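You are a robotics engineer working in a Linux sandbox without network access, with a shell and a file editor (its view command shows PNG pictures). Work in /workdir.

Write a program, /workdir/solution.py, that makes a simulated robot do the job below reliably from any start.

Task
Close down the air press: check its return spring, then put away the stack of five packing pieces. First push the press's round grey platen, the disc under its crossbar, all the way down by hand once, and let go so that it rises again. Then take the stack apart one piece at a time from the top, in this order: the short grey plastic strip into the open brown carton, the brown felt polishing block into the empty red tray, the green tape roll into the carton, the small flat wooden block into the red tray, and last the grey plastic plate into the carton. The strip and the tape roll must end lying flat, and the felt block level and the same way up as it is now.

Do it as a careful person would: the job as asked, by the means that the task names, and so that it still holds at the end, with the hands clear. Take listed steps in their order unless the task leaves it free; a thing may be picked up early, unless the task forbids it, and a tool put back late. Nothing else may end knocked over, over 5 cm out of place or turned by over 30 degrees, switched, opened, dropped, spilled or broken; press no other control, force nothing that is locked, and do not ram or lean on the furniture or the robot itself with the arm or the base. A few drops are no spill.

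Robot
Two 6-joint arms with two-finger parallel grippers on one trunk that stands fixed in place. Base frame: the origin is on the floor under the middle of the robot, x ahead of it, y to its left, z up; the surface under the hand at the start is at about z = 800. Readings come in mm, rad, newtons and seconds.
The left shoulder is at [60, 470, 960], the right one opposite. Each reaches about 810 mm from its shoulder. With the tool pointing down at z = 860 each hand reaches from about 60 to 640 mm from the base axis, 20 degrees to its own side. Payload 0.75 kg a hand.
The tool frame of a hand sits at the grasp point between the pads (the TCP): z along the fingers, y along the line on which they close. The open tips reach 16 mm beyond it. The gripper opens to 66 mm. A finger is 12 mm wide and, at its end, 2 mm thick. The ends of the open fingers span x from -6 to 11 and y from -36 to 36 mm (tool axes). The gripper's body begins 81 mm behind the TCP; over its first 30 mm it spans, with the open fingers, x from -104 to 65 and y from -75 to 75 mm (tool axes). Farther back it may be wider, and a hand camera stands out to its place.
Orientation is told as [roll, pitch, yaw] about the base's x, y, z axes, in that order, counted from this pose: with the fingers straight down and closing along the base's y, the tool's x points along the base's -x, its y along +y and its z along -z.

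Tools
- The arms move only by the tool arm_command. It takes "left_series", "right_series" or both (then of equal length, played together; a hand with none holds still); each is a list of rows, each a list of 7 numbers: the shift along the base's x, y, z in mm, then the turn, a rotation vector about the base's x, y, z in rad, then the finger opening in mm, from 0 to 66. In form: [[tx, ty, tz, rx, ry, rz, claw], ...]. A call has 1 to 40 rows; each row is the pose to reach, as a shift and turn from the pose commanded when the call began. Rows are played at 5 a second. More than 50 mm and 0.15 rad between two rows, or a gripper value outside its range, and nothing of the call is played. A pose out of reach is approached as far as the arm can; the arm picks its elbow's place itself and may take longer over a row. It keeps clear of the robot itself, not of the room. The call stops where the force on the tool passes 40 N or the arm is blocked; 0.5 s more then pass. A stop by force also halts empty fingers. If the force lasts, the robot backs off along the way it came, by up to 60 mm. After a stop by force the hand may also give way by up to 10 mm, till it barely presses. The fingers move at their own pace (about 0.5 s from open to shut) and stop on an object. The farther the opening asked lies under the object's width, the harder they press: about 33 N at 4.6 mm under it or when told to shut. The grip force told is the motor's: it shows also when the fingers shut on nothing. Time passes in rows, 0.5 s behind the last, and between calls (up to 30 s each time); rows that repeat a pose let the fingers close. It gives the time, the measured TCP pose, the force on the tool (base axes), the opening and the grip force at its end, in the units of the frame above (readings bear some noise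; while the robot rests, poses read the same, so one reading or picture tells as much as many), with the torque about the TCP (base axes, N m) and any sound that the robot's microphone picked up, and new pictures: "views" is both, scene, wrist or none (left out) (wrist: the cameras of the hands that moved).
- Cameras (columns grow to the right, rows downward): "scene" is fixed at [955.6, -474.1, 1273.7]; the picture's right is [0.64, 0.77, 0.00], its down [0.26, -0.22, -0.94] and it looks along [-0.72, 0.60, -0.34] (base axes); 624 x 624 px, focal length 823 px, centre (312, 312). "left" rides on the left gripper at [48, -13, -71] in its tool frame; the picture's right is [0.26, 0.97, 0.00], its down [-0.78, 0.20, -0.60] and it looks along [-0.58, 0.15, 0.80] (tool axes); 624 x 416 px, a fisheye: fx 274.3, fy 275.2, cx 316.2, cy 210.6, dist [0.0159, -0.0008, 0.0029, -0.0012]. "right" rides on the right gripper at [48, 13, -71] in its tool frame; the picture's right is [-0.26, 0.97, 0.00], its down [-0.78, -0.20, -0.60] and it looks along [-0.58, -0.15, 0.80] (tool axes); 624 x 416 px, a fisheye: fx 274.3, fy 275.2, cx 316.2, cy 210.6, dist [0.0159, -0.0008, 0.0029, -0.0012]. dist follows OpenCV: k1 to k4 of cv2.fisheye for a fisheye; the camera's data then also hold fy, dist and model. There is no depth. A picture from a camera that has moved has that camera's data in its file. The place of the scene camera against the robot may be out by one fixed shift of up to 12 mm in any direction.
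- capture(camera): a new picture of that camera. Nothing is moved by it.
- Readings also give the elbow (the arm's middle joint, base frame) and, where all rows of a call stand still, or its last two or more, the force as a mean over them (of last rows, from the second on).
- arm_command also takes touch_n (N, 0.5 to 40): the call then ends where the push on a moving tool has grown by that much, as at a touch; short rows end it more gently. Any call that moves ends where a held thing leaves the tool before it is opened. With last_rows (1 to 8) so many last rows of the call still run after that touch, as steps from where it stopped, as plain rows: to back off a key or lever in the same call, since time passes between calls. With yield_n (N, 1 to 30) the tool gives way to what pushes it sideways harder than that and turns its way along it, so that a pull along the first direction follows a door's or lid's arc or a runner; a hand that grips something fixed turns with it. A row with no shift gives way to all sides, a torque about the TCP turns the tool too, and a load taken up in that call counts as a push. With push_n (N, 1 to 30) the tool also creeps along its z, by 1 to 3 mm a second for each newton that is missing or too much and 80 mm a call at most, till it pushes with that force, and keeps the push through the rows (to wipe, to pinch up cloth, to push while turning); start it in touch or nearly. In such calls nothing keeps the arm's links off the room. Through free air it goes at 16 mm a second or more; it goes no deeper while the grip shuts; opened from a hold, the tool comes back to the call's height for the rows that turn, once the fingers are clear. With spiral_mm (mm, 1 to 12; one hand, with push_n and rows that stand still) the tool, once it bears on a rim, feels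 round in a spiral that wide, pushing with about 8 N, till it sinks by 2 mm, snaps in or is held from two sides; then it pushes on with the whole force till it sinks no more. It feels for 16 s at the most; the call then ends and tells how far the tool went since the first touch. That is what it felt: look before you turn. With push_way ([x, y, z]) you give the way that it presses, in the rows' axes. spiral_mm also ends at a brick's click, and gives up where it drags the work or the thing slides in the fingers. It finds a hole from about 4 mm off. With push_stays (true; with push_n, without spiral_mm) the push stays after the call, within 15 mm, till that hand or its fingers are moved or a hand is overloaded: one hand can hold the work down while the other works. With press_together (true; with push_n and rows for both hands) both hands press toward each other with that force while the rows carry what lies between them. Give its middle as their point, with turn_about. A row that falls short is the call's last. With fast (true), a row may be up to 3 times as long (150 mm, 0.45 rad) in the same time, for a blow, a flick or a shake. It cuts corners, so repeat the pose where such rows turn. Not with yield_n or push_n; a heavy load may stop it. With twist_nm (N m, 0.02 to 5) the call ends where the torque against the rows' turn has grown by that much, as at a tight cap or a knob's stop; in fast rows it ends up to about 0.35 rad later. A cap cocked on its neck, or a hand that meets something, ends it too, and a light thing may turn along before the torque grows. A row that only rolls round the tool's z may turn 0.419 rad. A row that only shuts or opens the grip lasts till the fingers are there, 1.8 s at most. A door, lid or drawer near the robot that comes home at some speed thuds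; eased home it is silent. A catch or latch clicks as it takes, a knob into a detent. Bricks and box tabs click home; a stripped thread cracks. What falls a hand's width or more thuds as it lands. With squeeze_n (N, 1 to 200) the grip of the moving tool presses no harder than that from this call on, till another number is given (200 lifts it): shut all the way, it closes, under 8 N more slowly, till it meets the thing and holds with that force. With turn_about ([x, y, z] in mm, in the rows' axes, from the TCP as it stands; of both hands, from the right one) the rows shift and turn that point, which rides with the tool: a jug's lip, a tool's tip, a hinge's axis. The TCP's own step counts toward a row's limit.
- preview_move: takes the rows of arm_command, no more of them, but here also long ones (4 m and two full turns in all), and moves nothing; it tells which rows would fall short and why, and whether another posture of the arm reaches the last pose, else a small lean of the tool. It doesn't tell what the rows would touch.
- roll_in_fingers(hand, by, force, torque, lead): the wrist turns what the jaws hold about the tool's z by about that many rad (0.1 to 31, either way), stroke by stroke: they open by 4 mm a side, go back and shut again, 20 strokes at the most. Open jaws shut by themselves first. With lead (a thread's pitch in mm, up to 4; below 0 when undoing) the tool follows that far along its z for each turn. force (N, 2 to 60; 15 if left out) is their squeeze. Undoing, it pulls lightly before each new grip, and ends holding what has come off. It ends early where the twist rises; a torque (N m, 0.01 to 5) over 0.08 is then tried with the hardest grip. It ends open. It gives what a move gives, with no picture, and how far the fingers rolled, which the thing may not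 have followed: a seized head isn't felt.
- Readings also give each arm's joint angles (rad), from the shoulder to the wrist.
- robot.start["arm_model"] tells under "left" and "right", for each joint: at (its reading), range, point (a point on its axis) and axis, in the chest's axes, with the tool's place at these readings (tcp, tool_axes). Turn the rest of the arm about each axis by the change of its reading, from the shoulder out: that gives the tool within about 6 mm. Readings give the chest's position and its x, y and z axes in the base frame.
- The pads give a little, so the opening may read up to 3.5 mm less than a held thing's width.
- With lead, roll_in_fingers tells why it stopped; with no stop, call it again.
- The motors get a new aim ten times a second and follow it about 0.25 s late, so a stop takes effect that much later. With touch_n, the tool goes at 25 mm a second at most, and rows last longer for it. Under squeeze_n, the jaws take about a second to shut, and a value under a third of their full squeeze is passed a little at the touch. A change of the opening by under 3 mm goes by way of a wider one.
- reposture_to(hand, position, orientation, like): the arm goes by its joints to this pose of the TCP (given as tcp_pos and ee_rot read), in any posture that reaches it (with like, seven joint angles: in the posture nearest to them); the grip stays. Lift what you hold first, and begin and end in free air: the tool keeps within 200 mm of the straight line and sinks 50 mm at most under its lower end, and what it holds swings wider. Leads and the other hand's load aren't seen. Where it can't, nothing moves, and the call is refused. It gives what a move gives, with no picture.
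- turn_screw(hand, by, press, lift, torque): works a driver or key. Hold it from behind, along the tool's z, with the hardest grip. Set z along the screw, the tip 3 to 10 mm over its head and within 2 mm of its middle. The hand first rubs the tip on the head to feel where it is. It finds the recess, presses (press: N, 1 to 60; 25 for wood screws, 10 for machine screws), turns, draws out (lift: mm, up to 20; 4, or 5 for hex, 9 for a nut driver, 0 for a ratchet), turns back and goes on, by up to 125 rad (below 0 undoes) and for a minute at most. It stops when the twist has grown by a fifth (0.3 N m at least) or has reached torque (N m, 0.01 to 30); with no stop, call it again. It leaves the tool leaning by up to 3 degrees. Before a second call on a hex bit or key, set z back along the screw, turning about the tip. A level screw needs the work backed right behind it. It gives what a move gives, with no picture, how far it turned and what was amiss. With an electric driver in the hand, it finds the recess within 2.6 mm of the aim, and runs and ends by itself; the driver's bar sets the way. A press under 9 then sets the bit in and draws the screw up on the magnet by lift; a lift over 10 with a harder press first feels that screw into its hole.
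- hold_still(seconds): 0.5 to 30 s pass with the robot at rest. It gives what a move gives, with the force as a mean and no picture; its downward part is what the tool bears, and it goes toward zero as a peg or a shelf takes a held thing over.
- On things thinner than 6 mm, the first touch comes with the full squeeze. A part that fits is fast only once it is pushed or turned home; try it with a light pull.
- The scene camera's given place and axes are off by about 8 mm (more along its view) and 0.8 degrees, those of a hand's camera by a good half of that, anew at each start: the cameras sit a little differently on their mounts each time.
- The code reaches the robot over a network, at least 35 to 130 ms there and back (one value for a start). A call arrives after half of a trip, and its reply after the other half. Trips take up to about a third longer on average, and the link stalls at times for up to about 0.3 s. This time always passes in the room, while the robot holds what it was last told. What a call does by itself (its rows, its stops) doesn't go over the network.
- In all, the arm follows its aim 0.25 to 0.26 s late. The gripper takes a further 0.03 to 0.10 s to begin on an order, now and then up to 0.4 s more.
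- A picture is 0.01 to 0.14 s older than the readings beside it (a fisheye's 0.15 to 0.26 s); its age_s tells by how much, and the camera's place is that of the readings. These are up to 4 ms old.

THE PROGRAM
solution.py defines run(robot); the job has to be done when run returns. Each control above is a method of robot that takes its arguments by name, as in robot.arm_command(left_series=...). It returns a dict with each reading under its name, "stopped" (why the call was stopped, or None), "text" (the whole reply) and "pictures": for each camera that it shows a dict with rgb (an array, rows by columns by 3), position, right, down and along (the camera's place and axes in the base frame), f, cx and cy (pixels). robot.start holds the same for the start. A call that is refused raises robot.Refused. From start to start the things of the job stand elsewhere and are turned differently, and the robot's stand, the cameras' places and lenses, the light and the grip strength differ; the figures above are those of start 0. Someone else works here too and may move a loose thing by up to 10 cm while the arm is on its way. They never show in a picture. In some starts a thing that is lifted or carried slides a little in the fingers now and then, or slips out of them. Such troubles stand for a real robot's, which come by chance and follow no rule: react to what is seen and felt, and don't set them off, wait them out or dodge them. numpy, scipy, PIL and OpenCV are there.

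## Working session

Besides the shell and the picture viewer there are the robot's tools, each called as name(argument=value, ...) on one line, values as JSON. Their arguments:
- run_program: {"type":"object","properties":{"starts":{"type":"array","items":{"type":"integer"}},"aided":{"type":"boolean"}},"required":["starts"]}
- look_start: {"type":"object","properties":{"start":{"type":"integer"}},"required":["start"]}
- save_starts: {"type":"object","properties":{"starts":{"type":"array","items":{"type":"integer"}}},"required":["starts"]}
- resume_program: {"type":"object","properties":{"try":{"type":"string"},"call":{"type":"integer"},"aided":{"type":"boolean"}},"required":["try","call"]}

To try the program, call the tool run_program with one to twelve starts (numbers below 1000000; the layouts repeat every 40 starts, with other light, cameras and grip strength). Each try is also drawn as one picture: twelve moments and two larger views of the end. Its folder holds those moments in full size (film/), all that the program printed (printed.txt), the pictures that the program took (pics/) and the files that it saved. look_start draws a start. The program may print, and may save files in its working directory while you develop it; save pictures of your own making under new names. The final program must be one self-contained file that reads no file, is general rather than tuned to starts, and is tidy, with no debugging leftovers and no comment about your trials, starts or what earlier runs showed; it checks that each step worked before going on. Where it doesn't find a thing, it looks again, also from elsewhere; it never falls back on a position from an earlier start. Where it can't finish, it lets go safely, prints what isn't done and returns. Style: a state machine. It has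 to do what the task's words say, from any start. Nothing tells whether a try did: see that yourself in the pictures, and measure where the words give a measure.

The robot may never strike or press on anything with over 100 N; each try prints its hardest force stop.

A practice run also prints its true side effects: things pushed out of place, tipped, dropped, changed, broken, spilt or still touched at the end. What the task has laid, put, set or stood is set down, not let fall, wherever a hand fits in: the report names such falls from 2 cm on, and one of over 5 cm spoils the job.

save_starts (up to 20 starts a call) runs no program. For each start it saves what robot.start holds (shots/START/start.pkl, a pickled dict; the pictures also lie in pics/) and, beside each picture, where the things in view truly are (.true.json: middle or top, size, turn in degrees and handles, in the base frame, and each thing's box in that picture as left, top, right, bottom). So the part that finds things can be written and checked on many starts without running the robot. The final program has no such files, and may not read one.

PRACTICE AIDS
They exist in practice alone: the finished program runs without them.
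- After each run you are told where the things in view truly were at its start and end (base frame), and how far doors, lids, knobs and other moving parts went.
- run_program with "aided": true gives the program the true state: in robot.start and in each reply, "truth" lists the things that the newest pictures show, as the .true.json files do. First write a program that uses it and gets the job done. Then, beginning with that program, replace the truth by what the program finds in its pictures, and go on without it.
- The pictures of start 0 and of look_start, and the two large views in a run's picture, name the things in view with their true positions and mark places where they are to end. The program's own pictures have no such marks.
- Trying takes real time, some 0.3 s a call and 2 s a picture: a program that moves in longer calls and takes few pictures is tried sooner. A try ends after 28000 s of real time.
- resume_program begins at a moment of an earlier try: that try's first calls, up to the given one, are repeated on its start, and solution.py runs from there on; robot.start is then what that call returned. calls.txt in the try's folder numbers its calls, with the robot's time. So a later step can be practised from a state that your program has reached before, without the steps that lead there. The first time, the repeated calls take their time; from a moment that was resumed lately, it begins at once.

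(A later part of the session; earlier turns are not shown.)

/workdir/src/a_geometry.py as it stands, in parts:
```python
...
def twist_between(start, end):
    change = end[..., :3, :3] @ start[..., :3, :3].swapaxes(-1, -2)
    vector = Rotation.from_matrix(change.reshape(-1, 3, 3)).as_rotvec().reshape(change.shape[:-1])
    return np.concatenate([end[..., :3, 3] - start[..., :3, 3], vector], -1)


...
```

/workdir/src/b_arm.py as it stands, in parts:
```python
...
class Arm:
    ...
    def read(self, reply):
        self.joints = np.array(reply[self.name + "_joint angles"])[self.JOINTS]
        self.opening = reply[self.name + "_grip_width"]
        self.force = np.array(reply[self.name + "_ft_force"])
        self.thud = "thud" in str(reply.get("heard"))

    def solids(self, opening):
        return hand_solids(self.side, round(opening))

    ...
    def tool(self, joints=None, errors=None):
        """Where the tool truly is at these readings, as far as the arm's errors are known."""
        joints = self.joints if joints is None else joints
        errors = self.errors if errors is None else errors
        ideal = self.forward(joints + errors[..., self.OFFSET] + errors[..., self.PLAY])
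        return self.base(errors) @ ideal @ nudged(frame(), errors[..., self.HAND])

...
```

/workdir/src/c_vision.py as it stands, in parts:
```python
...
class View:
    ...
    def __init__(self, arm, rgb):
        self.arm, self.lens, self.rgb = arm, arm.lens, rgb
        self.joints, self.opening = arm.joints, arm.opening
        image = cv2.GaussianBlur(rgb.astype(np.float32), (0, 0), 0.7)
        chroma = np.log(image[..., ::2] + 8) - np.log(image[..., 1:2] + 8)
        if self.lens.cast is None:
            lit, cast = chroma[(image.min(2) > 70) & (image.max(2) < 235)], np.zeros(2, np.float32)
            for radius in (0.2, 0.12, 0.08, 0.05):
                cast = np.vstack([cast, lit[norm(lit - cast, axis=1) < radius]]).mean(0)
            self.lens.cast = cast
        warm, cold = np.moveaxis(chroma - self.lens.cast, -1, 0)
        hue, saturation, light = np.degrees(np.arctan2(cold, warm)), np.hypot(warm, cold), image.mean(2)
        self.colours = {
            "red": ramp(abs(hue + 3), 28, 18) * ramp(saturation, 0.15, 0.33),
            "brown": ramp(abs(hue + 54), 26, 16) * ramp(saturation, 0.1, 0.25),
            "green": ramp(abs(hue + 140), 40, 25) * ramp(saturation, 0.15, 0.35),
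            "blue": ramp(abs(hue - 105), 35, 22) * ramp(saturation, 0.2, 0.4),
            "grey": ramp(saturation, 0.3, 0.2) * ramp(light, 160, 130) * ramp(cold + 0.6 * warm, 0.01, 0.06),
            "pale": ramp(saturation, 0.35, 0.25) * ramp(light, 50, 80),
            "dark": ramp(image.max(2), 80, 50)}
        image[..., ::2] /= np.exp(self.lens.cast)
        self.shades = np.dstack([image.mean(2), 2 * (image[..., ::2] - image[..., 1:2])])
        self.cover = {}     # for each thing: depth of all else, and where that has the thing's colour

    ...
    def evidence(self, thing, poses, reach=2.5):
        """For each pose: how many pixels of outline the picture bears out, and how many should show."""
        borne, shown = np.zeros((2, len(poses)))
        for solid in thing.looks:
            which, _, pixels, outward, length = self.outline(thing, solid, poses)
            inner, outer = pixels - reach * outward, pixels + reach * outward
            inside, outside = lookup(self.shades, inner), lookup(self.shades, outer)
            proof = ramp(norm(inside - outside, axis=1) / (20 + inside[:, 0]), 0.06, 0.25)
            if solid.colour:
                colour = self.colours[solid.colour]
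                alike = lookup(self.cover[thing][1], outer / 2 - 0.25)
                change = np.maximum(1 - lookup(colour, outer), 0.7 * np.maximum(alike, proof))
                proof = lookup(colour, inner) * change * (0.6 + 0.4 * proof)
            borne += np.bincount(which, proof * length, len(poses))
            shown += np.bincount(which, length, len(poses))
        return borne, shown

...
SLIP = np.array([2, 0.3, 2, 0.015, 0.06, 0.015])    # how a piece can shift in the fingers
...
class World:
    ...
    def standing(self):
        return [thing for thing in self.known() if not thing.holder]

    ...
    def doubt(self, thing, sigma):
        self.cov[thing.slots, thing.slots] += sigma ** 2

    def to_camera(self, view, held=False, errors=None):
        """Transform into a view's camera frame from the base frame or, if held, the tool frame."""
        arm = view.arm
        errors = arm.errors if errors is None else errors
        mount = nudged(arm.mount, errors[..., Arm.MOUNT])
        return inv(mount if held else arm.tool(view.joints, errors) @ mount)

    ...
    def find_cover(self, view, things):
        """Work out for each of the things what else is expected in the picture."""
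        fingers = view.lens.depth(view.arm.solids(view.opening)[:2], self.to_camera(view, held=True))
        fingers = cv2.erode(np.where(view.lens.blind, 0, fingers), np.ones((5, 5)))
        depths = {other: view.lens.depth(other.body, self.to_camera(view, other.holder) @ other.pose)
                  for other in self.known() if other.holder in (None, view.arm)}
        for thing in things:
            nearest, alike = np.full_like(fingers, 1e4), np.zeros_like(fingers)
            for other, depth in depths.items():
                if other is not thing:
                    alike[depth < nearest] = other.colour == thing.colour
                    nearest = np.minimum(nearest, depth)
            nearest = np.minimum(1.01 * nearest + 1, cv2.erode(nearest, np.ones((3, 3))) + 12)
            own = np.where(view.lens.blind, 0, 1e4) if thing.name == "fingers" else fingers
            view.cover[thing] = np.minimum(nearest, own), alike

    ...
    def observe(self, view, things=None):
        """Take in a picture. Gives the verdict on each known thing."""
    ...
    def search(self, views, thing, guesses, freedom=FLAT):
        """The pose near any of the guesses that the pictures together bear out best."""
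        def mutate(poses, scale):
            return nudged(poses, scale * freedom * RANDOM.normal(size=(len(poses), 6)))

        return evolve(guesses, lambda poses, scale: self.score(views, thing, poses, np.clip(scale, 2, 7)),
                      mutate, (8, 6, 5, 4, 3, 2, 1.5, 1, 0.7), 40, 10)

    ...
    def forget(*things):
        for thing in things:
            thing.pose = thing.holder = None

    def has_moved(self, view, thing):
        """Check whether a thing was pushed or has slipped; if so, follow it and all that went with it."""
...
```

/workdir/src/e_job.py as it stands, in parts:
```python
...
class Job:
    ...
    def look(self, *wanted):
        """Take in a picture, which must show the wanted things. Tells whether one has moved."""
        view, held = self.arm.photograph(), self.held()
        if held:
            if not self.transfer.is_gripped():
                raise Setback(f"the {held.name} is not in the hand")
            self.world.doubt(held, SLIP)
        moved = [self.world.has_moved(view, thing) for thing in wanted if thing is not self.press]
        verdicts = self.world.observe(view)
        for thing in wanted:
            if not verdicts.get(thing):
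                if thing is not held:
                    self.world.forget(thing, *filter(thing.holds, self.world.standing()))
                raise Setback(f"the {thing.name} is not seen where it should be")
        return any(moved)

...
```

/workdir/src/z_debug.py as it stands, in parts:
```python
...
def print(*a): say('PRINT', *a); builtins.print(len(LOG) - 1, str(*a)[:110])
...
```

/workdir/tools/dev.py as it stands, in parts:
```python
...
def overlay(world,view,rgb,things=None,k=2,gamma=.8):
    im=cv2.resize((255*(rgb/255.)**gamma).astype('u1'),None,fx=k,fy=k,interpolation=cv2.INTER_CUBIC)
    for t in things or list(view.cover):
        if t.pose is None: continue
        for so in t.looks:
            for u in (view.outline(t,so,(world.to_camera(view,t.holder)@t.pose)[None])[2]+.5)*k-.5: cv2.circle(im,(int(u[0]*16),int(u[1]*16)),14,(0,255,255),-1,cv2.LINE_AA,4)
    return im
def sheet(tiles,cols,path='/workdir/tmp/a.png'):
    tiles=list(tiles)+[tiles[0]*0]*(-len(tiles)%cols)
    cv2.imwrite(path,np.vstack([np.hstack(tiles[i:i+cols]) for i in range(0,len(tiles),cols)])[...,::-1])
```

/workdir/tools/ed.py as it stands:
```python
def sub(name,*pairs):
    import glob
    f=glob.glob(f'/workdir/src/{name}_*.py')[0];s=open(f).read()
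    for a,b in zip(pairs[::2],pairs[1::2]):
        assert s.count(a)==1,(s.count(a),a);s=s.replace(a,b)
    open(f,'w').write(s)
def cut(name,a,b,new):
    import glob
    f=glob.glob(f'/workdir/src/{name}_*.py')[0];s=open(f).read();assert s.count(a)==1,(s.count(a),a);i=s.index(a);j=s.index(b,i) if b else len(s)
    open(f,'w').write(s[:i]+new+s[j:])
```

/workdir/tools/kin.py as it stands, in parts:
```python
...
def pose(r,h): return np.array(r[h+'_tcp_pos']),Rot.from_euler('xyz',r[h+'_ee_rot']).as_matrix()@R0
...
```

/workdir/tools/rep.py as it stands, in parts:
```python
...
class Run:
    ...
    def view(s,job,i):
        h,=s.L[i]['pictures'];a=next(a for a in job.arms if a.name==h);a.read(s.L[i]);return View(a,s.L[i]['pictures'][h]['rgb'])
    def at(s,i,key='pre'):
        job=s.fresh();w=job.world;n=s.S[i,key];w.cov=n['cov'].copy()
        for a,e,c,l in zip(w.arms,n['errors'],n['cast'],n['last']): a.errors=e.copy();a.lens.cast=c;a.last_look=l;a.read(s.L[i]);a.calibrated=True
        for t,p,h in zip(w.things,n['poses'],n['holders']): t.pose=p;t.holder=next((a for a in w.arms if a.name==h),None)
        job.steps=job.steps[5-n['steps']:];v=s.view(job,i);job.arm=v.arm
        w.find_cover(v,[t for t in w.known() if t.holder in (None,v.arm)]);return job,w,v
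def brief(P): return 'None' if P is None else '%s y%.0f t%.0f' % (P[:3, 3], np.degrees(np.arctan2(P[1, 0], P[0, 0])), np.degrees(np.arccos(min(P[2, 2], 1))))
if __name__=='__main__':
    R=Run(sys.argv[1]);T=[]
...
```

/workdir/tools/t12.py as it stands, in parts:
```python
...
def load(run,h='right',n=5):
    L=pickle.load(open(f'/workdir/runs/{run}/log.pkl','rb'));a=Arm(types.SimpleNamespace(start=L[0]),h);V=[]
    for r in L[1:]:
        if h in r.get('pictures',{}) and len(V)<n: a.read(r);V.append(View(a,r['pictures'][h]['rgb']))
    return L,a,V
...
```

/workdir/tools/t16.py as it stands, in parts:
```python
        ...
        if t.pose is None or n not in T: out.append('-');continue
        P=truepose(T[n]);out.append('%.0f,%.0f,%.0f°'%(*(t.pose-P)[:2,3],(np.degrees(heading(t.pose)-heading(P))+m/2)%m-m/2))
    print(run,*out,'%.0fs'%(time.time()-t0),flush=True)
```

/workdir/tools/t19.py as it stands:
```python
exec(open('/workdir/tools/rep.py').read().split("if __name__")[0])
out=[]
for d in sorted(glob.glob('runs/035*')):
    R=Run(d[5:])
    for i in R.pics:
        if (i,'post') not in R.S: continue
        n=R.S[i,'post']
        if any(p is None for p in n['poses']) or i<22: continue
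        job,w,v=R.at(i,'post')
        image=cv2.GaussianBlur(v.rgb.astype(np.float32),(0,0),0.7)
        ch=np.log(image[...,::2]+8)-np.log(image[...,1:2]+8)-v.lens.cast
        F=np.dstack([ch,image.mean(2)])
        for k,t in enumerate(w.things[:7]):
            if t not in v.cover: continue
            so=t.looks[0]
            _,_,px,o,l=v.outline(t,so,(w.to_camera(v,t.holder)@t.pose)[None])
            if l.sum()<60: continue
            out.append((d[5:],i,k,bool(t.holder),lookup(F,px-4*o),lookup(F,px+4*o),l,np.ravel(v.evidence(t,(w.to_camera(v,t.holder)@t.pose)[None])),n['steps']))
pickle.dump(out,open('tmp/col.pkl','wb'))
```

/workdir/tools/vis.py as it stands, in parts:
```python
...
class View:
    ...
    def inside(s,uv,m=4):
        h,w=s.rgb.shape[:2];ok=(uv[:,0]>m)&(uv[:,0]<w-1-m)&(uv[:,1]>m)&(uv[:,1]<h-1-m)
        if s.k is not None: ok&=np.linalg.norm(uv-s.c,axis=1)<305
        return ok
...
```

View /workdir/tmp/a.png

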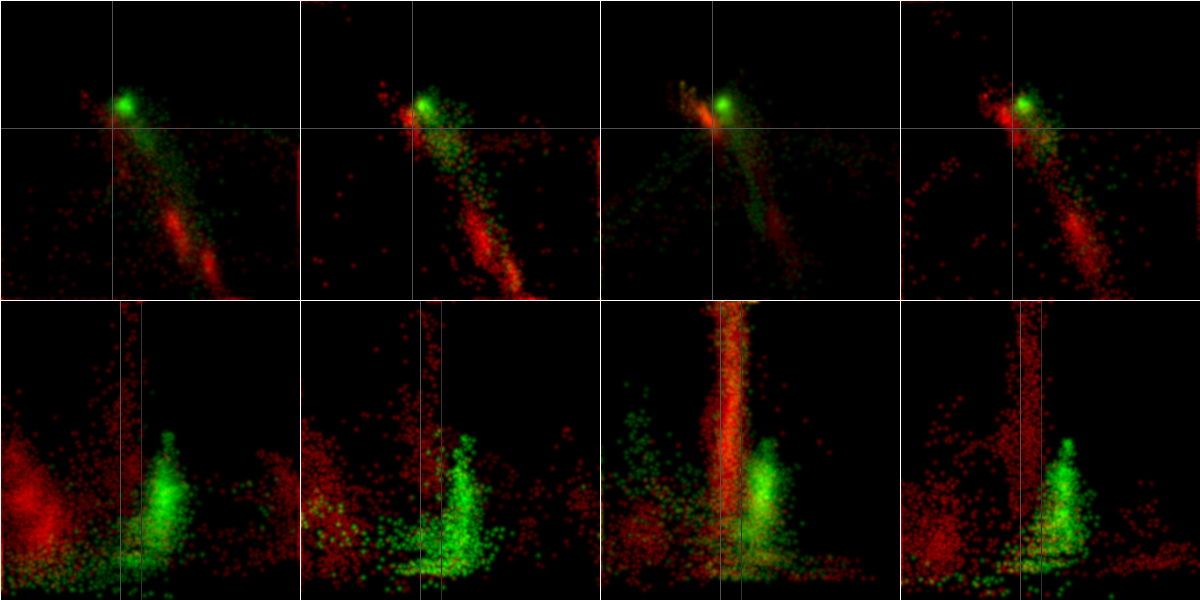

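```bash
cd /workdir && cat > tmp/c.py <<'E'
import pickle,numpy as np,cv2
np.set_printoptions(precision=2,suppress=True,linewidth=200)
O=pickle.load(open('tmp/col.pkl','rb'))
ramp=lambda v,a,b:np.clip((v-a)/(b-a),0,1)
def g(F,k,a,b,s0,s1,dk):
    w,c,l=F.T;return ramp(np.hypot(w,c),s0,s1)*ramp(l,160,130)*ramp(c+k*w+dk*ramp(l,70,30),a,b)
for P in [(.6,.01,.06,.3,.2,0),(1,.02,.07,.3,.2,0),(1.3,.03,.08,.3,.2,0),(1.5,.035,.085,.3,.2,0),(1.3,.03,.07,.3,.2,0),(1.3,.03,.07,.33,.23,0),(1.3,.03,.07,.3,.2,.02),(1.3,.035,.075,.32,.22,.03),(1,.025,.065,.32,.22,.04)]:
    print(P)
    for k,held in ((2,False),(2,True),(6,False),(6,True)):
        S=[o for o in O if o[2]==k and o[3]==held and o[6].sum()>150 and (o[8]==5 if k==2 else o[8]<=1)]
        i=np.array([np.average(g(o[4],*P),weights=o[6]) for o in S]);e=np.array([np.average(g(o[5],*P),weights=o[6]) for o in S])
        print('   ',k,held,len(S),np.percentile(i,[0,5,20,50]),np.percentile(e,[50,90,100]),end='')
    print()
for k in range(7):
  for held in (0,1):
    S=[o for o in O if o[2]==k and o[3]==held and (k<2 or o[8]==7-k)]
    if S:
        r=np.array([o[7][0]/o[7][1] for o in S]);print(k,held,len(S),np.percentile(r,[0,2,5,20,50]),[(S[j][0][9:],S[j][1],round(r[j],2),int(S[j][7][1])) for j in np.argsort(r)[:5]])
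E
python tmp/c.py
```

```text
(0.6, 0.01, 0.06, 0.3, 0.2, 0)
    2 False 56 [0.65 0.67 0.78 0.92] [0.02 0.06 0.12]    2 True 43 [0.38 0.4  0.47 0.81] [0.03 0.17 0.36]    6 False 30 [0.78 0.83 0.89 0.98] [0.09 0.18 0.28]    6 True 30 [0.56 0.6  0.77 0.94] [0.07 0.2  0.28]
(1, 0.02, 0.07, 0.3, 0.2, 0)
    2 False 56 [0.8  0.85 0.89 0.95] [0.01 0.07 0.12]    2 True 43 [0.43 0.54 0.63 0.87] [0.03 0.13 0.36]    6 False 30 [0.84 0.86 0.91 0.98] [0.08 0.17 0.23]    6 True 30 [0.59 0.69 0.86 0.94] [0.05 0.28 0.36]
(1.3, 0.03, 0.08, 0.3, 0.2, 0)
    2 False 56 [0.87 0.88 0.91 0.96] [0.02 0.07 0.17]    2 True 43 [0.43 0.6  0.72 0.86] [0.04 0.11 0.36]    6 False 30 [0.83 0.84 0.91 0.97] [0.06 0.19 0.27]    6 True 30 [0.63 0.72 0.86 0.94] [0.04 0.3  0.4 ]
(1.5, 0.035, 0.085, 0.3, 0.2, 0)
    2 False 56 [0.86 0.89 0.93 0.96] [0.03 0.08 0.21]    2 True 43 [0.44 0.6  0.76 0.88] [0.04 0.12 0.36]    6 False 30 [0.8  0.85 0.9  0.97] [0.07 0.21 0.31]    6 True 30 [0.64 0.74 0.86 0.95] [0.04 0.34 0.42]
(1.3, 0.03, 0.07, 0.3, 0.2, 0)
    2 False 56 [0.9  0.92 0.94 0.98] [0.02 0.08 0.2 ]    2 True 43 [0.45 0.62 0.75 0.9 ] [0.04 0.12 0.38]    6 False 30 [0.87 0.9  0.95 0.99] [0.08 0.2  0.29]    6 True 30 [0.66 0.75 0.91 0.97] [0.04 0.32 0.41]
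(1.3, 0.03, 0.07, 0.33, 0.23, 0)
    2 False 56 [0.9  0.92 0.94 0.98] [0.02 0.08 0.22]    2 True 43 [0.47 0.62 0.76 0.9 ] [0.05 0.15 0.38]    6 False 30 [0.87 0.9  0.95 0.99] [0.08 0.2  0.29]    6 True 30 [0.7  0.78 0.91 0.97] [0.04 0.32 0.41]
(1.3, 0.03, 0.07, 0.3, 0.2, 0.02)
    2 False 56 [0.9  0.92 0.96 0.99] [0.02 0.09 0.2 ]    2 True 43 [0.47 0.65 0.83 0.94] [0.04 0.14 0.42]    6 False 30 [0.9  0.92 0.96 0.99] [0.1  0.24 0.34]    6 True 30 [0.68 0.8  0.92 0.98] [0.07 0.36 0.43]
(1.3, 0.035, 0.075, 0.32, 0.22, 0.03)
    2 False 56 [0.9  0.9  0.95 0.99] [0.02 0.08 0.19]    2 True 43 [0.45 0.66 0.85 0.94] [0.04 0.14 0.42]    6 False 30 [0.86 0.9  0.94 0.98] [0.09 0.23 0.34]    6 True 30 [0.71 0.8  0.91 0.97] [0.08 0.35 0.43]
(1, 0.025, 0.065, 0.32, 0.22, 0.04)
    2 False 56 [0.9  0.91 0.97 0.99] [0.02 0.06 0.16]    2 True 43 [0.47 0.66 0.82 0.94] [0.03 0.15 0.42]    6 False 30 [0.92 0.93 0.96 0.99] [0.1  0.25 0.33]    6 True 30 [0.69 0.81 0.93 0.98] [0.1  0.34 0.42]
0 0 246 [0.   0.62 0.7  0.81 0.92] [('5', 58, np.float64(0.0), 149), ('5', 66, np.float64(0.29), 134), ('9', 59, np.float64(0.5), 106), ('10', 105, np.float64(0.5), 95), ('10', 113, np.float64(0.56), 92)]
1 0 193 [0.   0.4  0.62 0.92 0.99] [('13', 91, np.float64(0.0), 61), ('9', 112, np.float64(0.25), 119), ('8', 156, np.float64(0.28), 125), ('11', 90, np.float64(0.35), 122), ('8', 113, np.float64(0.41), 132)]
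2 0 56 [0.47 0.49 0.51 0.61 0.81] [('3', 78, np.float64(0.47), 426), ('3', 49, np.float64(0.49), 419), ('12', 74, np.float64(0.5), 462), ('12', 57, np.float64(0.52), 460), ('3', 105, np.float64(0.52), 418)]
2 1 45 [0.1  0.19 0.25 0.35 0.66] [('12', 66, np.float64(0.1), 405), ('3', 97, np.float64(0.2), 318), ('12', 79, np.float64(0.24), 390), ('3', 127, np.float64(0.29), 311), ('12', 116, np.float64(0.31), 341)]
3 0 30 [0.84 0.84 0.85 0.88 0.93] [('7', 62, np.float64(0.84), 602), ('5', 89, np.float64(0.84), 478), ('7', 79, np.float64(0.85), 496), ('13', 78, np.float64(0.85), 479), ('10', 82, np.float64(0.85), 462)]
3 1 30 [0.83 0.83 0.84 0.88 0.91] [('10', 72, np.float64(0.83), 751), ('7', 70, np.float64(0.83), 840), ('2', 77, np.float64(0.86), 723), ('11', 67, np.float64(0.86), 734), ('13', 74, np.float64(0.87), 748)]
4 0 32 [0.73 0.76 0.79 0.91 1.  ] [('12', 190, np.float64(0.73), 327), ('8', 139, np.float64(0.78), 340), ('2', 137, np.float64(0.79), 335), ('5', 110, np.float64(0.84), 344), ('10', 101, np.float64(0.85), 300)]
4 1 33 [0.41 0.45 0.54 0.68 0.9 ] [('2', 109, np.float64(0.41), 201), ('12', 186, np.float64(0.48), 203), ('10', 97, np.float64(0.58), 452), ('9', 95, np.float64(0.58), 364), ('8', 135, np.float64(0.62), 383)]
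5 0 30 [0.86 0.91 0.95 0.98 0.99] [('2', 140, np.float64(0.86), 361), ('2', 142, np.float64(0.95), 460), ('12', 194, np.float64(0.96), 396), ('12', 196, np.float64(0.97), 476), ('6', 125, np.float64(0.98), 329)]
5 1 30 [0.89 0.9  0.9  0.91 0.99] [('11', 114, np.float64(0.89), 392), ('12', 204, np.float64(0.9), 405), ('6', 118, np.float64(0.9), 405), ('8', 153, np.float64(0.9), 385), ('2', 149, np.float64(0.91), 394)]
6 0 30 [0.61 0.62 0.65 0.74 0.91] [('12', 219, np.float64(0.61), 608), ('2', 160, np.float64(0.63), 620), ('10', 129, np.float64(0.68), 630), ('11', 127, np.float64(0.69), 572), ('7', 131, np.float64(0.71), 624)]
6 1 30 [0.49 0.51 0.55 0.62 0.76] [('13', 142, np.float64(0.49), 668), ('12', 229, np.float64(0.53), 608), ('13', 138, np.float64(0.57), 666), ('11', 133, np.float64(0.57), 650), ('13', 136, np.float64(0.58), 666)]
```

```bash
cd /workdir && cat > tmp/e.py <<'E'
from ed import *
sub('c','''            "grey": ramp(saturation, 0.3, 0.2) * ramp(light, 160, 130) * ramp(cold + 0.6 * warm, 0.01, 0.06),
''','''            "grey": ramp(saturation, 0.32, 0.22) * ramp(light, 160, 130) * ramp(violet, 0.032, 0.072),
''','''        self.colours = {
''','''        violet = cold + 1.2 * warm + 0.03 * ramp(light, 70, 30)     # the tinge of the grey plastic
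        self.colours = {
''')
E
PYTHONPATH=tools python tmp/e.py; cat > tools/mrep.py <<'E'
exec(open('/workdir/tools/rep.py').read().split("if __name__")[0])
T=[];C={}
for a in sys.argv[2:]:
    s,i=a.split(':')
    if s not in C: C={s:Run(sys.argv[1]+'_start'+s)}
    R=C[s];key='pre' if i.endswith('p') else 'post';i=int(i.rstrip('p'))
    job,w,v=R.at(i,key if (i,key) in R.S else 'pre');im=overlay(w,v,v.rgb,k=1 if len(sys.argv)>3 else 2);cv2.putText(im,a,(4,18),0,.6,(255,255,0),2);T.append(im)
sheet(T,min(2,len(T)))
E
python tools/mrep.py 035 12:66 12:79 2:109 12:186 13:142 5:58
```

```text
(no output)
```

View /workdir/tmp/a.png

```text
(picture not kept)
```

```bash
cd /workdir && cat > tmp/e.py <<'E'
from ed import *
sub('c','''            borne += np.bincount(which, proof * length, len(poses))
            shown += np.bincount(which, length, len(poses))
''','''            lit = 0.3 + 0.7 * ramp(inside[:, 0], 20, 45)    # deep shade tells little either way
            borne += np.bincount(which, proof * length, len(poses))
            shown += np.bincount(which, np.maximum(proof, lit) * length, len(poses))
''','view.arm.solids(view.opening)[:2], self','view.arm.solids(view.opening)[:5], self')
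sub('e','''            if not verdicts.get(thing):
                if thing is not held:
                    self.world.forget(thing, *filter(thing.holds, self.world.standing()))
                raise''','''            if thing is not held and not verdicts.get(thing):
                self.world.forget(thing, *filter(thing.holds, self.world.standing()))
                raise''')
E
PYTHONPATH=tools python tmp/e.py; python tools/t19.py; python tmp/c.py | tail -12 | sed 's/np.float64//g'; sed -n '/PLAN plate/,$p' runs/035_start8/notes.txt | cut -c1-220
```

```text
0 0 243 [0.55 0.69 0.74 0.83 0.93] [('10', 105, (0.55), 87), ('10', 113, (0.64), 81), ('6', 136, (0.66), 82), ('3', 123, (0.68), 176), ('3', 103, (0.68), 201)]
1 0 186 [0.63 0.81 0.85 0.95 0.99] [('7', 135, (0.63), 198), ('13', 54, (0.77), 394), ('9', 101, (0.8), 87), ('6', 136, (0.8), 105), ('2', 146, (0.82), 133)]
2 0 56 [0.84 0.86 0.87 0.91 0.95] [('6', 43, (0.84), 487), ('6', 41, (0.86), 403), ('3', 76, (0.86), 302), ('3', 123, (0.87), 367), ('3', 118, (0.87), 353)]
2 1 45 [0.21 0.29 0.41 0.71 0.91] [('12', 66, (0.21), 342), ('3', 97, (0.3), 301), ('12', 79, (0.39), 322), ('3', 54, (0.48), 298), ('8', 68, (0.6), 299)]
3 0 30 [0.84 0.84 0.85 0.88 0.93] [('7', 62, (0.84), 602), ('5', 89, (0.84), 478), ('7', 79, (0.85), 496), ('13', 78, (0.85), 479), ('10', 82, (0.85), 462)]
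3 1 30 [0.83 0.84 0.85 0.89 0.92] [('10', 72, (0.83), 750), ('7', 70, (0.84), 830), ('2', 77, (0.86), 721), ('11', 67, (0.86), 730), ('6', 72, (0.89), 762)]
4 0 32 [0.74 0.77 0.8  0.91 1.  ] [('12', 190, (0.74), 323), ('2', 137, (0.79), 334), ('8', 139, (0.8), 332), ('5', 110, (0.84), 344), ('10', 101, (0.85), 300)]
4 1 33 [0.5  0.52 0.56 0.71 0.9 ] [('2', 109, (0.5), 163), ('12', 186, (0.53), 184), ('9', 95, (0.58), 363), ('10', 97, (0.63), 413), ('8', 135, (0.64), 372)]
5 0 30 [0.86 0.91 0.95 0.98 0.99] [('2', 140, (0.86), 361), ('2', 142, (0.95), 460), ('12', 194, (0.96), 396), ('12', 196, (0.97), 476), ('6', 125, (0.98), 329)]
5 1 30 [0.89 0.9  0.9  0.91 0.99] [('11', 114, (0.89), 392), ('12', 204, (0.9), 405), ('6', 118, (0.9), 405), ('8', 153, (0.9), 385), ('2', 149, (0.91), 394)]
6 0 30 [0.7  0.72 0.75 0.84 0.9 ] [('7', 131, (0.7), 624), ('7', 124, (0.74), 592), ('2', 160, (0.76), 597), ('13', 146, (0.79), 354), ('12', 219, (0.83), 563)]
6 1 30 [0.7  0.71 0.73 0.82 0.87] [('7', 135, (0.7), 610), ('10', 133, (0.71), 641), ('13', 142, (0.74), 483), ('11', 133, (0.75), 650), ('7', 141, (0.81), 622)]
161 PLAN plate left w51 m5.0 [360.2 -71.6 817.8] y90 t26
164  look re!33/50 ca:111/163 st:110/123 pl:553/584
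166  look ca:91/98 pl:615/656
171  grasp w50.2 miss [ 0.5  0.4 -0.4]
173  look ca:83/112 pl:598/644 [ 0.3 -0.4  0.  -0.1 -0.3 -0.1]
176  look ca:455/473 pl:588/644 pr:140/155 [ 0.2 -0.4  0.1  0.1 -0.2 -0. ]
180  look ca:538/603 ta:58/64 pl:611/659 pr:115/130 [ 0.4 -0.3 -0.3 -0.1  5.7 -0. ]
184 MOVED carton [407.7  78.5 822.5] y-174 t0
184  look ca:539/613 st:61/80 ta:95/114 pl:475/526 pr:162/182
184  laid [423.1  88.1 839. ] y31 t16 off [ -2.6   0.5   7.8   2.1 -16.2  -1.7] gaps [ 6.2 11.2] t465
186 PRINT The job is done.
186 wall robot 590 all 756 cpu 62
```

```bash
cd /workdir && cat > tools/t20.py <<'E'
exec(open('/workdir/tools/rep.py').read().split("if __name__")[0])
C={}
for a in sys.argv[2:]:
    s,i=a.split(':');i=int(i)
    if s not in C: C={s:Run(sys.argv[1]+'_start'+s)}
    job,w,v=C[s].at(i,'pre');h=job.held();P=h.pose
    w.doubt(h,SLIP);m=w.has_moved(v,h);r=w.observe(v)
    print(a,h.name,m,r.get(h),np.ravel(v.evidence(h,(w.to_camera(v,True)@h.pose)[None])),twist_between(P,h.pose)*[1,1,1,57,57,57])
E
python tools/t20.py 035 12:66 12:79 12:186 3:97 3:54 8:68 2:109 9:95; python tools/mrep.py 035 8:176 8:180 8:184p 8:184; ls runs/035_start8 runs/035_start8/film; tail -12 runs/035_start8/calls.txt | cut -c1-200
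```

```text
12:66 strip False True [343.6 367.5] [-0.6  2.3 -0.6 -0.3 -0.6  0.7]
12:79 strip False True [323.9 353.7] [0.2 1.8 0.6 0.1 0.1 0.1]
12:186 tape roll False True [ 91.  167.4] [-1.  -0.   1.  -0.1  0.1  0.2]
3:97 strip False True [254.4 289.6] [-2.7 -2.   2.7  0.3 -2.2  0.1]
3:54 strip False True [260.2 291.4] [-1.9 -0.3  1.4  0.3 -0.4  0.3]
8:68 strip False True [309.  338.5] [ 0.8  1.1  0.   0.3 -0.2 -0.2]
2:109 tape roll False True [101.2 197.1] [-1.5  0.1 -0.4 -0.1  3.6  0.1]
9:95 tape roll False True [286.7 328.5] [ -2.1   0.3  -0.1  -0.3 -10.3  -0.2]
runs/035_start8:
calls.txt
film
film.png
log.pkl
notes.txt
pics
printed.txt
snap.pkl
solution.py

runs/035_start8/film:
00_0s.png
01_17s.png
02_51s.png
03_74s.png
04_125s.png
05_148s.png
06_186s.png
07_221s.png
08_283s.png
09_331s.png
10_421s.png
11_475s.png
175 448.8 s arm_command
176 449.8 s arm_command
177 451.6 s arm_command
178 452.8 s arm_command
179 455.0 s arm_command
180 456.0 s arm_command
181 459.0 s arm_command
182 461.0 s arm_command
183 463.6 s arm_command
184 464.6 s arm_command
185 474.0 s arm_command
186 474.8 s arm_command
```

View /workdir/tmp/a.png

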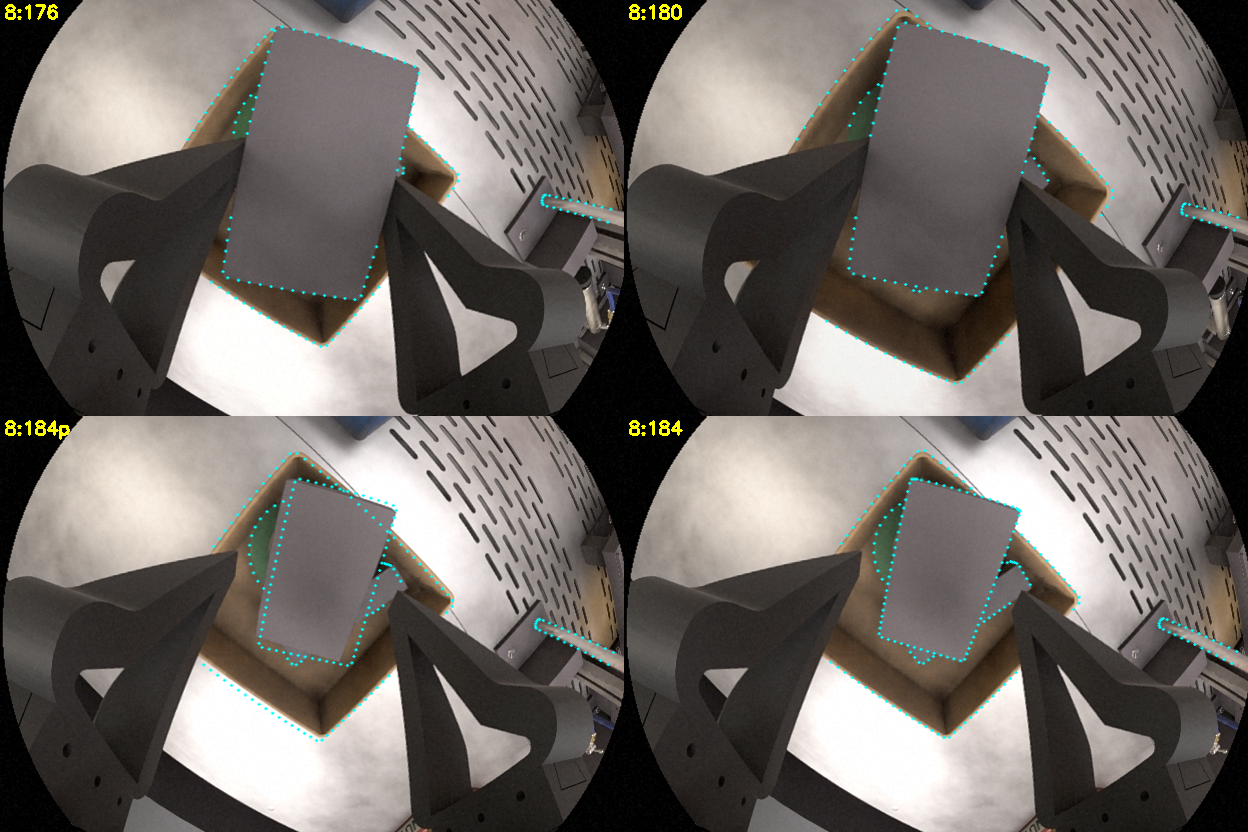

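```bash
cd /workdir && cat > tools/t21.py <<'E'
# set-down traces: piece position in container frame at each call (errors as of the following look)
exec(open('/workdir/tools/rep.py').read().split("if __name__")[0])
import re
for d in sorted(glob.glob('runs/'+sys.argv[1])):
    R=Run(d[5:])
    for l in open(d+'/notes.txt'):
        if ' laid ' not in l: continue
        e=int(l.split()[0]);k=R.pics.index(e);h,lo=R.pics[k-2],R.pics[k-1]
        job,w,v=R.at(h,'post');a=v.arm;p=job.held();c=job.steps[0][1]
        if len(sys.argv)>2 and p.name[:2] not in sys.argv[2:]: continue
        j2,w2,v2=R.at(lo,'post');p2=j2.held();c2=j2.steps[0][1]
        out=[];ref=None
        for i in range(h,e):
            a.read(R.L[i]);q=(a.tool()@p.pose)[:3,3]
            out.append(q)
        ref=out[lo-h-2].copy();ref[2]=800
        seen=(c.pose@inv(c2.pose)@v2.arm.tool()@p2.pose)[:3,3]-out[lo-h]
        print(d[14:],p.name[:2],a.name[0],h,' '.join('%.0f,%.0f,%.0f'%tuple(q-ref) for j,q in enumerate(out) if j!=lo-h),'| seen',seen,'cont',(c2.pose-c.pose)[:2,3],re.search('gaps (.*)\]',l).group(1))
E
python tools/t21.py '035*' pl ta st
```

```text
10 st r 51 -2,-6,73 -1,-1,68 0,0,69 2,-2,17 -0,-3,16 -1,-4,14 -3,-6,73 | seen [-0.8  2.1 -4.1] cont [ 0.  -0.3] [7.4 8.4
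10 ta r 93 -2,-1,69 -1,-3,67 0,0,74 1,-2,20 -1,-1,14 0,-1,14 1,0,81 | seen [-0.7  0.4 -0.9] cont [-0. -0.] [5.7 9.1
10 pl r 135 -2,-3,69 1,1,66 1,-0,66 -0,1,65 1,3,72 0,0,70 0,0,41 2,2,31 3,2,32 4,4,100 | seen [ 0.5 -0.1  0.3] cont [0. 0.] [8.2 8.9
11 st r 50 -2,1,70 -1,3,67 -1,3,67 0,0,72 2,-1,19 1,0,13 1,1,14 -0,2,79 | seen [ 0.4  0.5 -1.2] cont [-0.1 -0.2] [8.8 7.3
11 ta l 92 2,1,75 -1,1,67 0,0,72 -2,2,23 -1,1,14 -1,2,12 1,1,76 | seen [-0.1 -0.2 -0.2] cont [0.1 0. ] [6.3 9.7
11 pl l 133 1,0,73 0,0,70 2,-0,41 3,-1,34 4,-0,33 4,-2,100 | seen [-0.3  0.3 -0.7] cont [0. 0.] [9.4 9.1
12 st l 142 1,-3,74 2,-1,73 0,0,70 -0,-1,16 -1,0,11 -0,-1,11 1,-4,79 | seen [ 0.3  0.9 -0.7] cont [-0.  -0.1] [8.7 5.5
12 ta l 180 -2,2,75 -4,-1,73 -3,-0,67 1,0,75 0,0,72 -3,-0,18 -2,-1,14 -2,-0,12 0,-1,79 | seen [ 0.  -0.2  0.1] cont [-0.  0.] [6.2 8.9
12 pl l 229 0,1,69 0,0,71 -2,2,38 0,-4,32 2,-4,32 4,-5,100 | seen [-0.   2.8  0.1] cont [0.  0.1] [9.6 9.4
13 st r 48 -1,0,66 -1,2,73 -2,1,66 0,1,73 0,0,71 -3,0,20 -4,-1,13 -2,-2,12 -1,-1,74 | seen [ 0.2 -0.2 -2.4] cont [-0.2 -0.3] [7.1 6.3
13 ta l 94 1,-1,75 0,2,67 -2,1,70 -1,-0,74 0,0,74 -0,3,20 -0,2,15 -1,2,13 -2,2,76 | seen [-0.7 -0.7  0.5] cont [0.1 0.1] [ 6.7 11.4
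13 pl l 138 -4,-2,76 0,-1,72 0,0,69 -0,0,43 -0,0,32 1,-0,32 2,0,98 | seen [-0.9 -0.1  0.4] cont [0.1 0.1] [9.3 9.5/workdir/tools/t21.py:18: SyntaxWarning: invalid escape sequence '\]'
  print(d[14:],p.name[:2],a.name[0],h,' '.join('%.0f,%.0f,%.0f'%tuple(q-ref) for j,q in enumerate(out) if j!=lo-h),'| seen',seen,'cont',(c2.pose-c.pose)[:2,3],re.search('gaps (.*)\]',l).group(1))
Traceback (most recent call last):
  File "/workdir/tools/t21.py", line 8, in <module>
    e=int(l.split()[0]);k=R.pics.index(e);h,lo=R.pics[k-2],R.pics[k-1]
                          ~~~~~~~~~~~~^^^
ValueError: 132 is not in list
```

```bash
cd /workdir && sed -i "s/e=int(l.split()\[0\]);k=/e=int(l.split()[0])\n        if e not in R.pics: continue\n        k=/; s/re.search('gaps/re.search(r'gaps/" tools/t21.py && python tools/t21.py '035_start[2-9]' pl ta st;  python tools/t21.py '035_start[2-9]' fe wo; sed -n '/^109/,/^137/p' runs/035_start2/notes.txt | cut -c1-200
```

```text
2 st r 61 -1,-2,65 0,0,69 -3,-0,18 -2,-1,12 -2,-2,10 0,-2,74 | seen [ 0.1  1.5 -0.3] cont [-0.1 -0.3] [8.9 6.9
2 ta r 129 -1,2,70 -2,1,69 0,0,74 -1,-1,20 -1,-0,13 -2,0,8 -2,-2,72 | seen [-0.   0.2 -0.4] cont [0. 0.] [5.9 8.8
2 pl r 166 1,-2,67 -0,0,62 0,0,67 -0,1,43 -1,1,32 1,2,33 2,3,99 | seen [0.3 0.7 1.2] cont [-0.  0.] [8.7 9. 
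5 st l 58 1,-2,70 0,0,66 0,0,69 -0,-0,20 -0,-0,13 -0,0,13 1,-0,77 | seen [ 0.3  0.  -0.3] cont [-0.  0.] [8.3 6.7
5 ta l 103 4,-3,76 0,0,73 -0,2,17 0,-2,14 -1,-2,12 -2,-2,79 | seen [-0.  -0.1 -0. ] cont [-0.  0.] [ 6.2 13.1
5 pl l 144 -0,0,74 0,0,69 0,5,37 0,3,32 0,2,33 2,0,101 | seen [ 0.2  0.4 -0.3] cont [ 0. -0.] [8.8 8.5
6 st l 50 0,1,77 -0,0,67 0,0,70 -1,-1,20 1,-2,14 1,-2,13 2,-3,79 | seen [-0.3  3.3 -0.3] cont [-0.1  0. ] [7.4 7.2
6 ta l 99 -1,-1,79 0,0,72 -1,2,18 -1,-2,14 -1,-3,14 -1,-2,76 | seen [1.2 0.8 0.3] cont [-0.  -0.1] [4.8 9.9
6 pl l 138 -2,-0,72 0,0,71 -3,-0,40 -1,-1,34 -1,-0,32 2,-1,98 | seen [-0.  -0.1  0.1] cont [-0. -0.] [8.5 8.9
7 st l 51 2,0,74 0,0,69 2,1,18 0,2,13 -2,1,11 -2,1,76 | seen [ 0.2  0.  -0.1] cont [-0.  0.] [8.5 5.3
7 ta l 92 1,-2,77 0,0,73 0,1,19 1,-1,15 0,0,13 1,-0,78 | seen [1.5 0.2 0.5] cont [-0.1  0. ] [5.8 9.9
7 pl l 137 2,-2,71 -1,1,64 0,0,71 1,3,39 1,-0,34 1,-3,33 1,-5,100 | seen [0.5 1.5 0.1] cont [-0. -0.] [9.  9.2
8 st l 87 2,-0,74 0,0,72 2,3,16 3,-1,13 3,-2,12 2,-1,75 | seen [-0.8  0.1 -0.8] cont [0. 0.] [8.2 4.8
8 ta l 132 -0,-0,75 0,0,71 2,-0,19 3,-1,15 3,-3,15 4,-5,79 | seen [0.  0.3 0.2] cont [-0.  0.] [4.4 9.2
8 pl l 176 -3,-4,72 -2,2,65 0,0,71 -0,1,46 2,-3,38 -0,-1,27 -1,3,85 | seen [0.  0.4 0.4] cont [ 0. -0.] [ 6.2 11.2
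9 st r 51 -2,-0,66 -0,-1,68 0,0,69 -0,-0,20 -1,0,13 -1,1,14 -1,1,75 | seen [ 0.5 -0.3 -0.6] cont [-0. -0.] [8.5 5. 
9 ta r 91 2,-0,69 1,-1,69 0,0,70 -1,-0,21 -1,-0,14 -1,-0,14 0,1,78 | seen [ 0.1 -0.1  0.4] cont [ 0. -0.] [ 6.1 12.1
9 pl r 127 0,3,66 0,0,69 1,2,40 1,1,33 1,1,32 1,1,97 | seen [ 0.2 -0.1  0.6] cont [-0.  0.] [9.1 9.4
2 fe r 80 0,-5,65 0,0,65 -1,3,25 -1,2,22 -2,1,18 -0,1,86 | seen [ 0.2  0.4 -0. ] cont [-0.  -0.2] [10.7 11.2
2 wo r 149 1,-1,57 0,0,53 -1,1,14 -1,2,8 -1,3,8 0,3,73 | seen [ 0.1 -1.2 -1. ] cont [-0.1  0. ] [10.2 12.4
5 fe r 82 1,3,74 0,0,65 2,-1,26 3,2,22 2,1,18 2,3,81 | seen [-0.3  0.5 -0.1] cont [ 0.1 -0. ] [11.  11.2
5 wo r 121 0,-5,50 -1,2,54 -2,-4,52 0,0,53 -2,-2,16 -3,-2,8 -3,-2,8 -2,-1,71 | seen [ 0.5 -0.1 -0.5] cont [0. 0.] [10.6 12.5
6 fe r 75 2,1,71 -1,-1,62 0,0,65 1,-1,27 1,0,22 1,-0,18 -0,-1,80 | seen [-0.   0.6 -0.4] cont [0.1 0. ] [10.2 11.3
6 wo r 118 0,-1,56 0,0,54 1,-1,13 0,-0,8 -0,0,8 1,1,72 | seen [ 0.7 -0.5 -0.6] cont [-0.1  0. ] [11.1 12.2
7 fe r 72 0,-2,70 0,0,65 -0,1,27 -1,1,22 -2,-0,19 -0,1,84 | seen [-0.  -0.1 -1.2] cont [0. 0.] [11.1 11.1
7 wo r 114 -1,1,57 0,0,55 -1,-0,13 -0,0,8 1,1,8 2,2,72 | seen [ 0.6 -0.2 -0.1] cont [-0.1  0. ] [10.4 11.8
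8 fe r 110 -3,-4,74 0,0,65 0,1,24 0,1,20 -2,-0,17 -1,-0,82 | seen [-0.4 -0.9 -1.1] cont [-0.   0.1] [11. 11.
8 wo r 153 3,1,57 0,0,53 -0,-1,14 -1,-0,8 -1,0,7 1,3,72 | seen [ 0.6  0.3 -0.1] cont [-0.1  0. ] [10.6 11.5
9 fe r 70 4,-1,65 0,0,65 -1,1,27 1,2,23 1,2,22 3,3,87 | seen [-0.  -0.3 -0.8] cont [-0.1  0.2] [10.3 10.8
9 wo r 109 1,1,55 0,0,52 0,2,15 -0,2,8 -0,2,7 0,2,72 | seen [0.5 0.3 0.3] cont [-0.  -0.1] [11.9 11.7
109  look re:49/52 ca:232/286 st:327/497 ta!82/215 pr:208/240 [ 3.1 -1.4 -3.6 -0.1 -0.5 -0.5]
109 PRINT Setback in 'set_down': the tape roll is not seen where it should be
113 survey red t[ 390.3 -288.4  816. ] y180 t0; carto[455.3  17.1 822.4] y-122 t0; strip[434.2  26.1 811.7] y-101 t1; press[ 707.6 -153.2  800. ] y-1 t0 t312
114 PLAN tape roll right w12 m2.7 [ 406.7 -162.1  846.6] y-12 t26
116  look re:193/246 ca:163/169 fe:255/391 ta:405/405 pl:235/297 pr:137/169
118  look re:177/218 ca:165/165 fe:231/361 ta:406/406 pl:278/342 pr:128/160
125  grasp w14.2 miss [1.8 2.5 1.7]
127  look re:184/230 ca:166/169 fe:254/401 ta:372/380 wo:106/188 pl:272/321 pr:65/113 [ 0.3  0.6  0.1  0.1 -0.1  0.1]
129  look re:81/81 ca:372/375 ta:350/382 wo:102/115 pl:89/120 pr:63/93 [ 0.4  0.5 -0.1  0.3 -0.3  0.4]
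133  look ca:350/368 st:430/447 ta:246/381 wo:79/81 pl:79/115 [ 0.4  0.5 -0.   0.5 -0.6  0.3]
137 MOVED carton [453.2  16.4 822.5] y-121 t0
```

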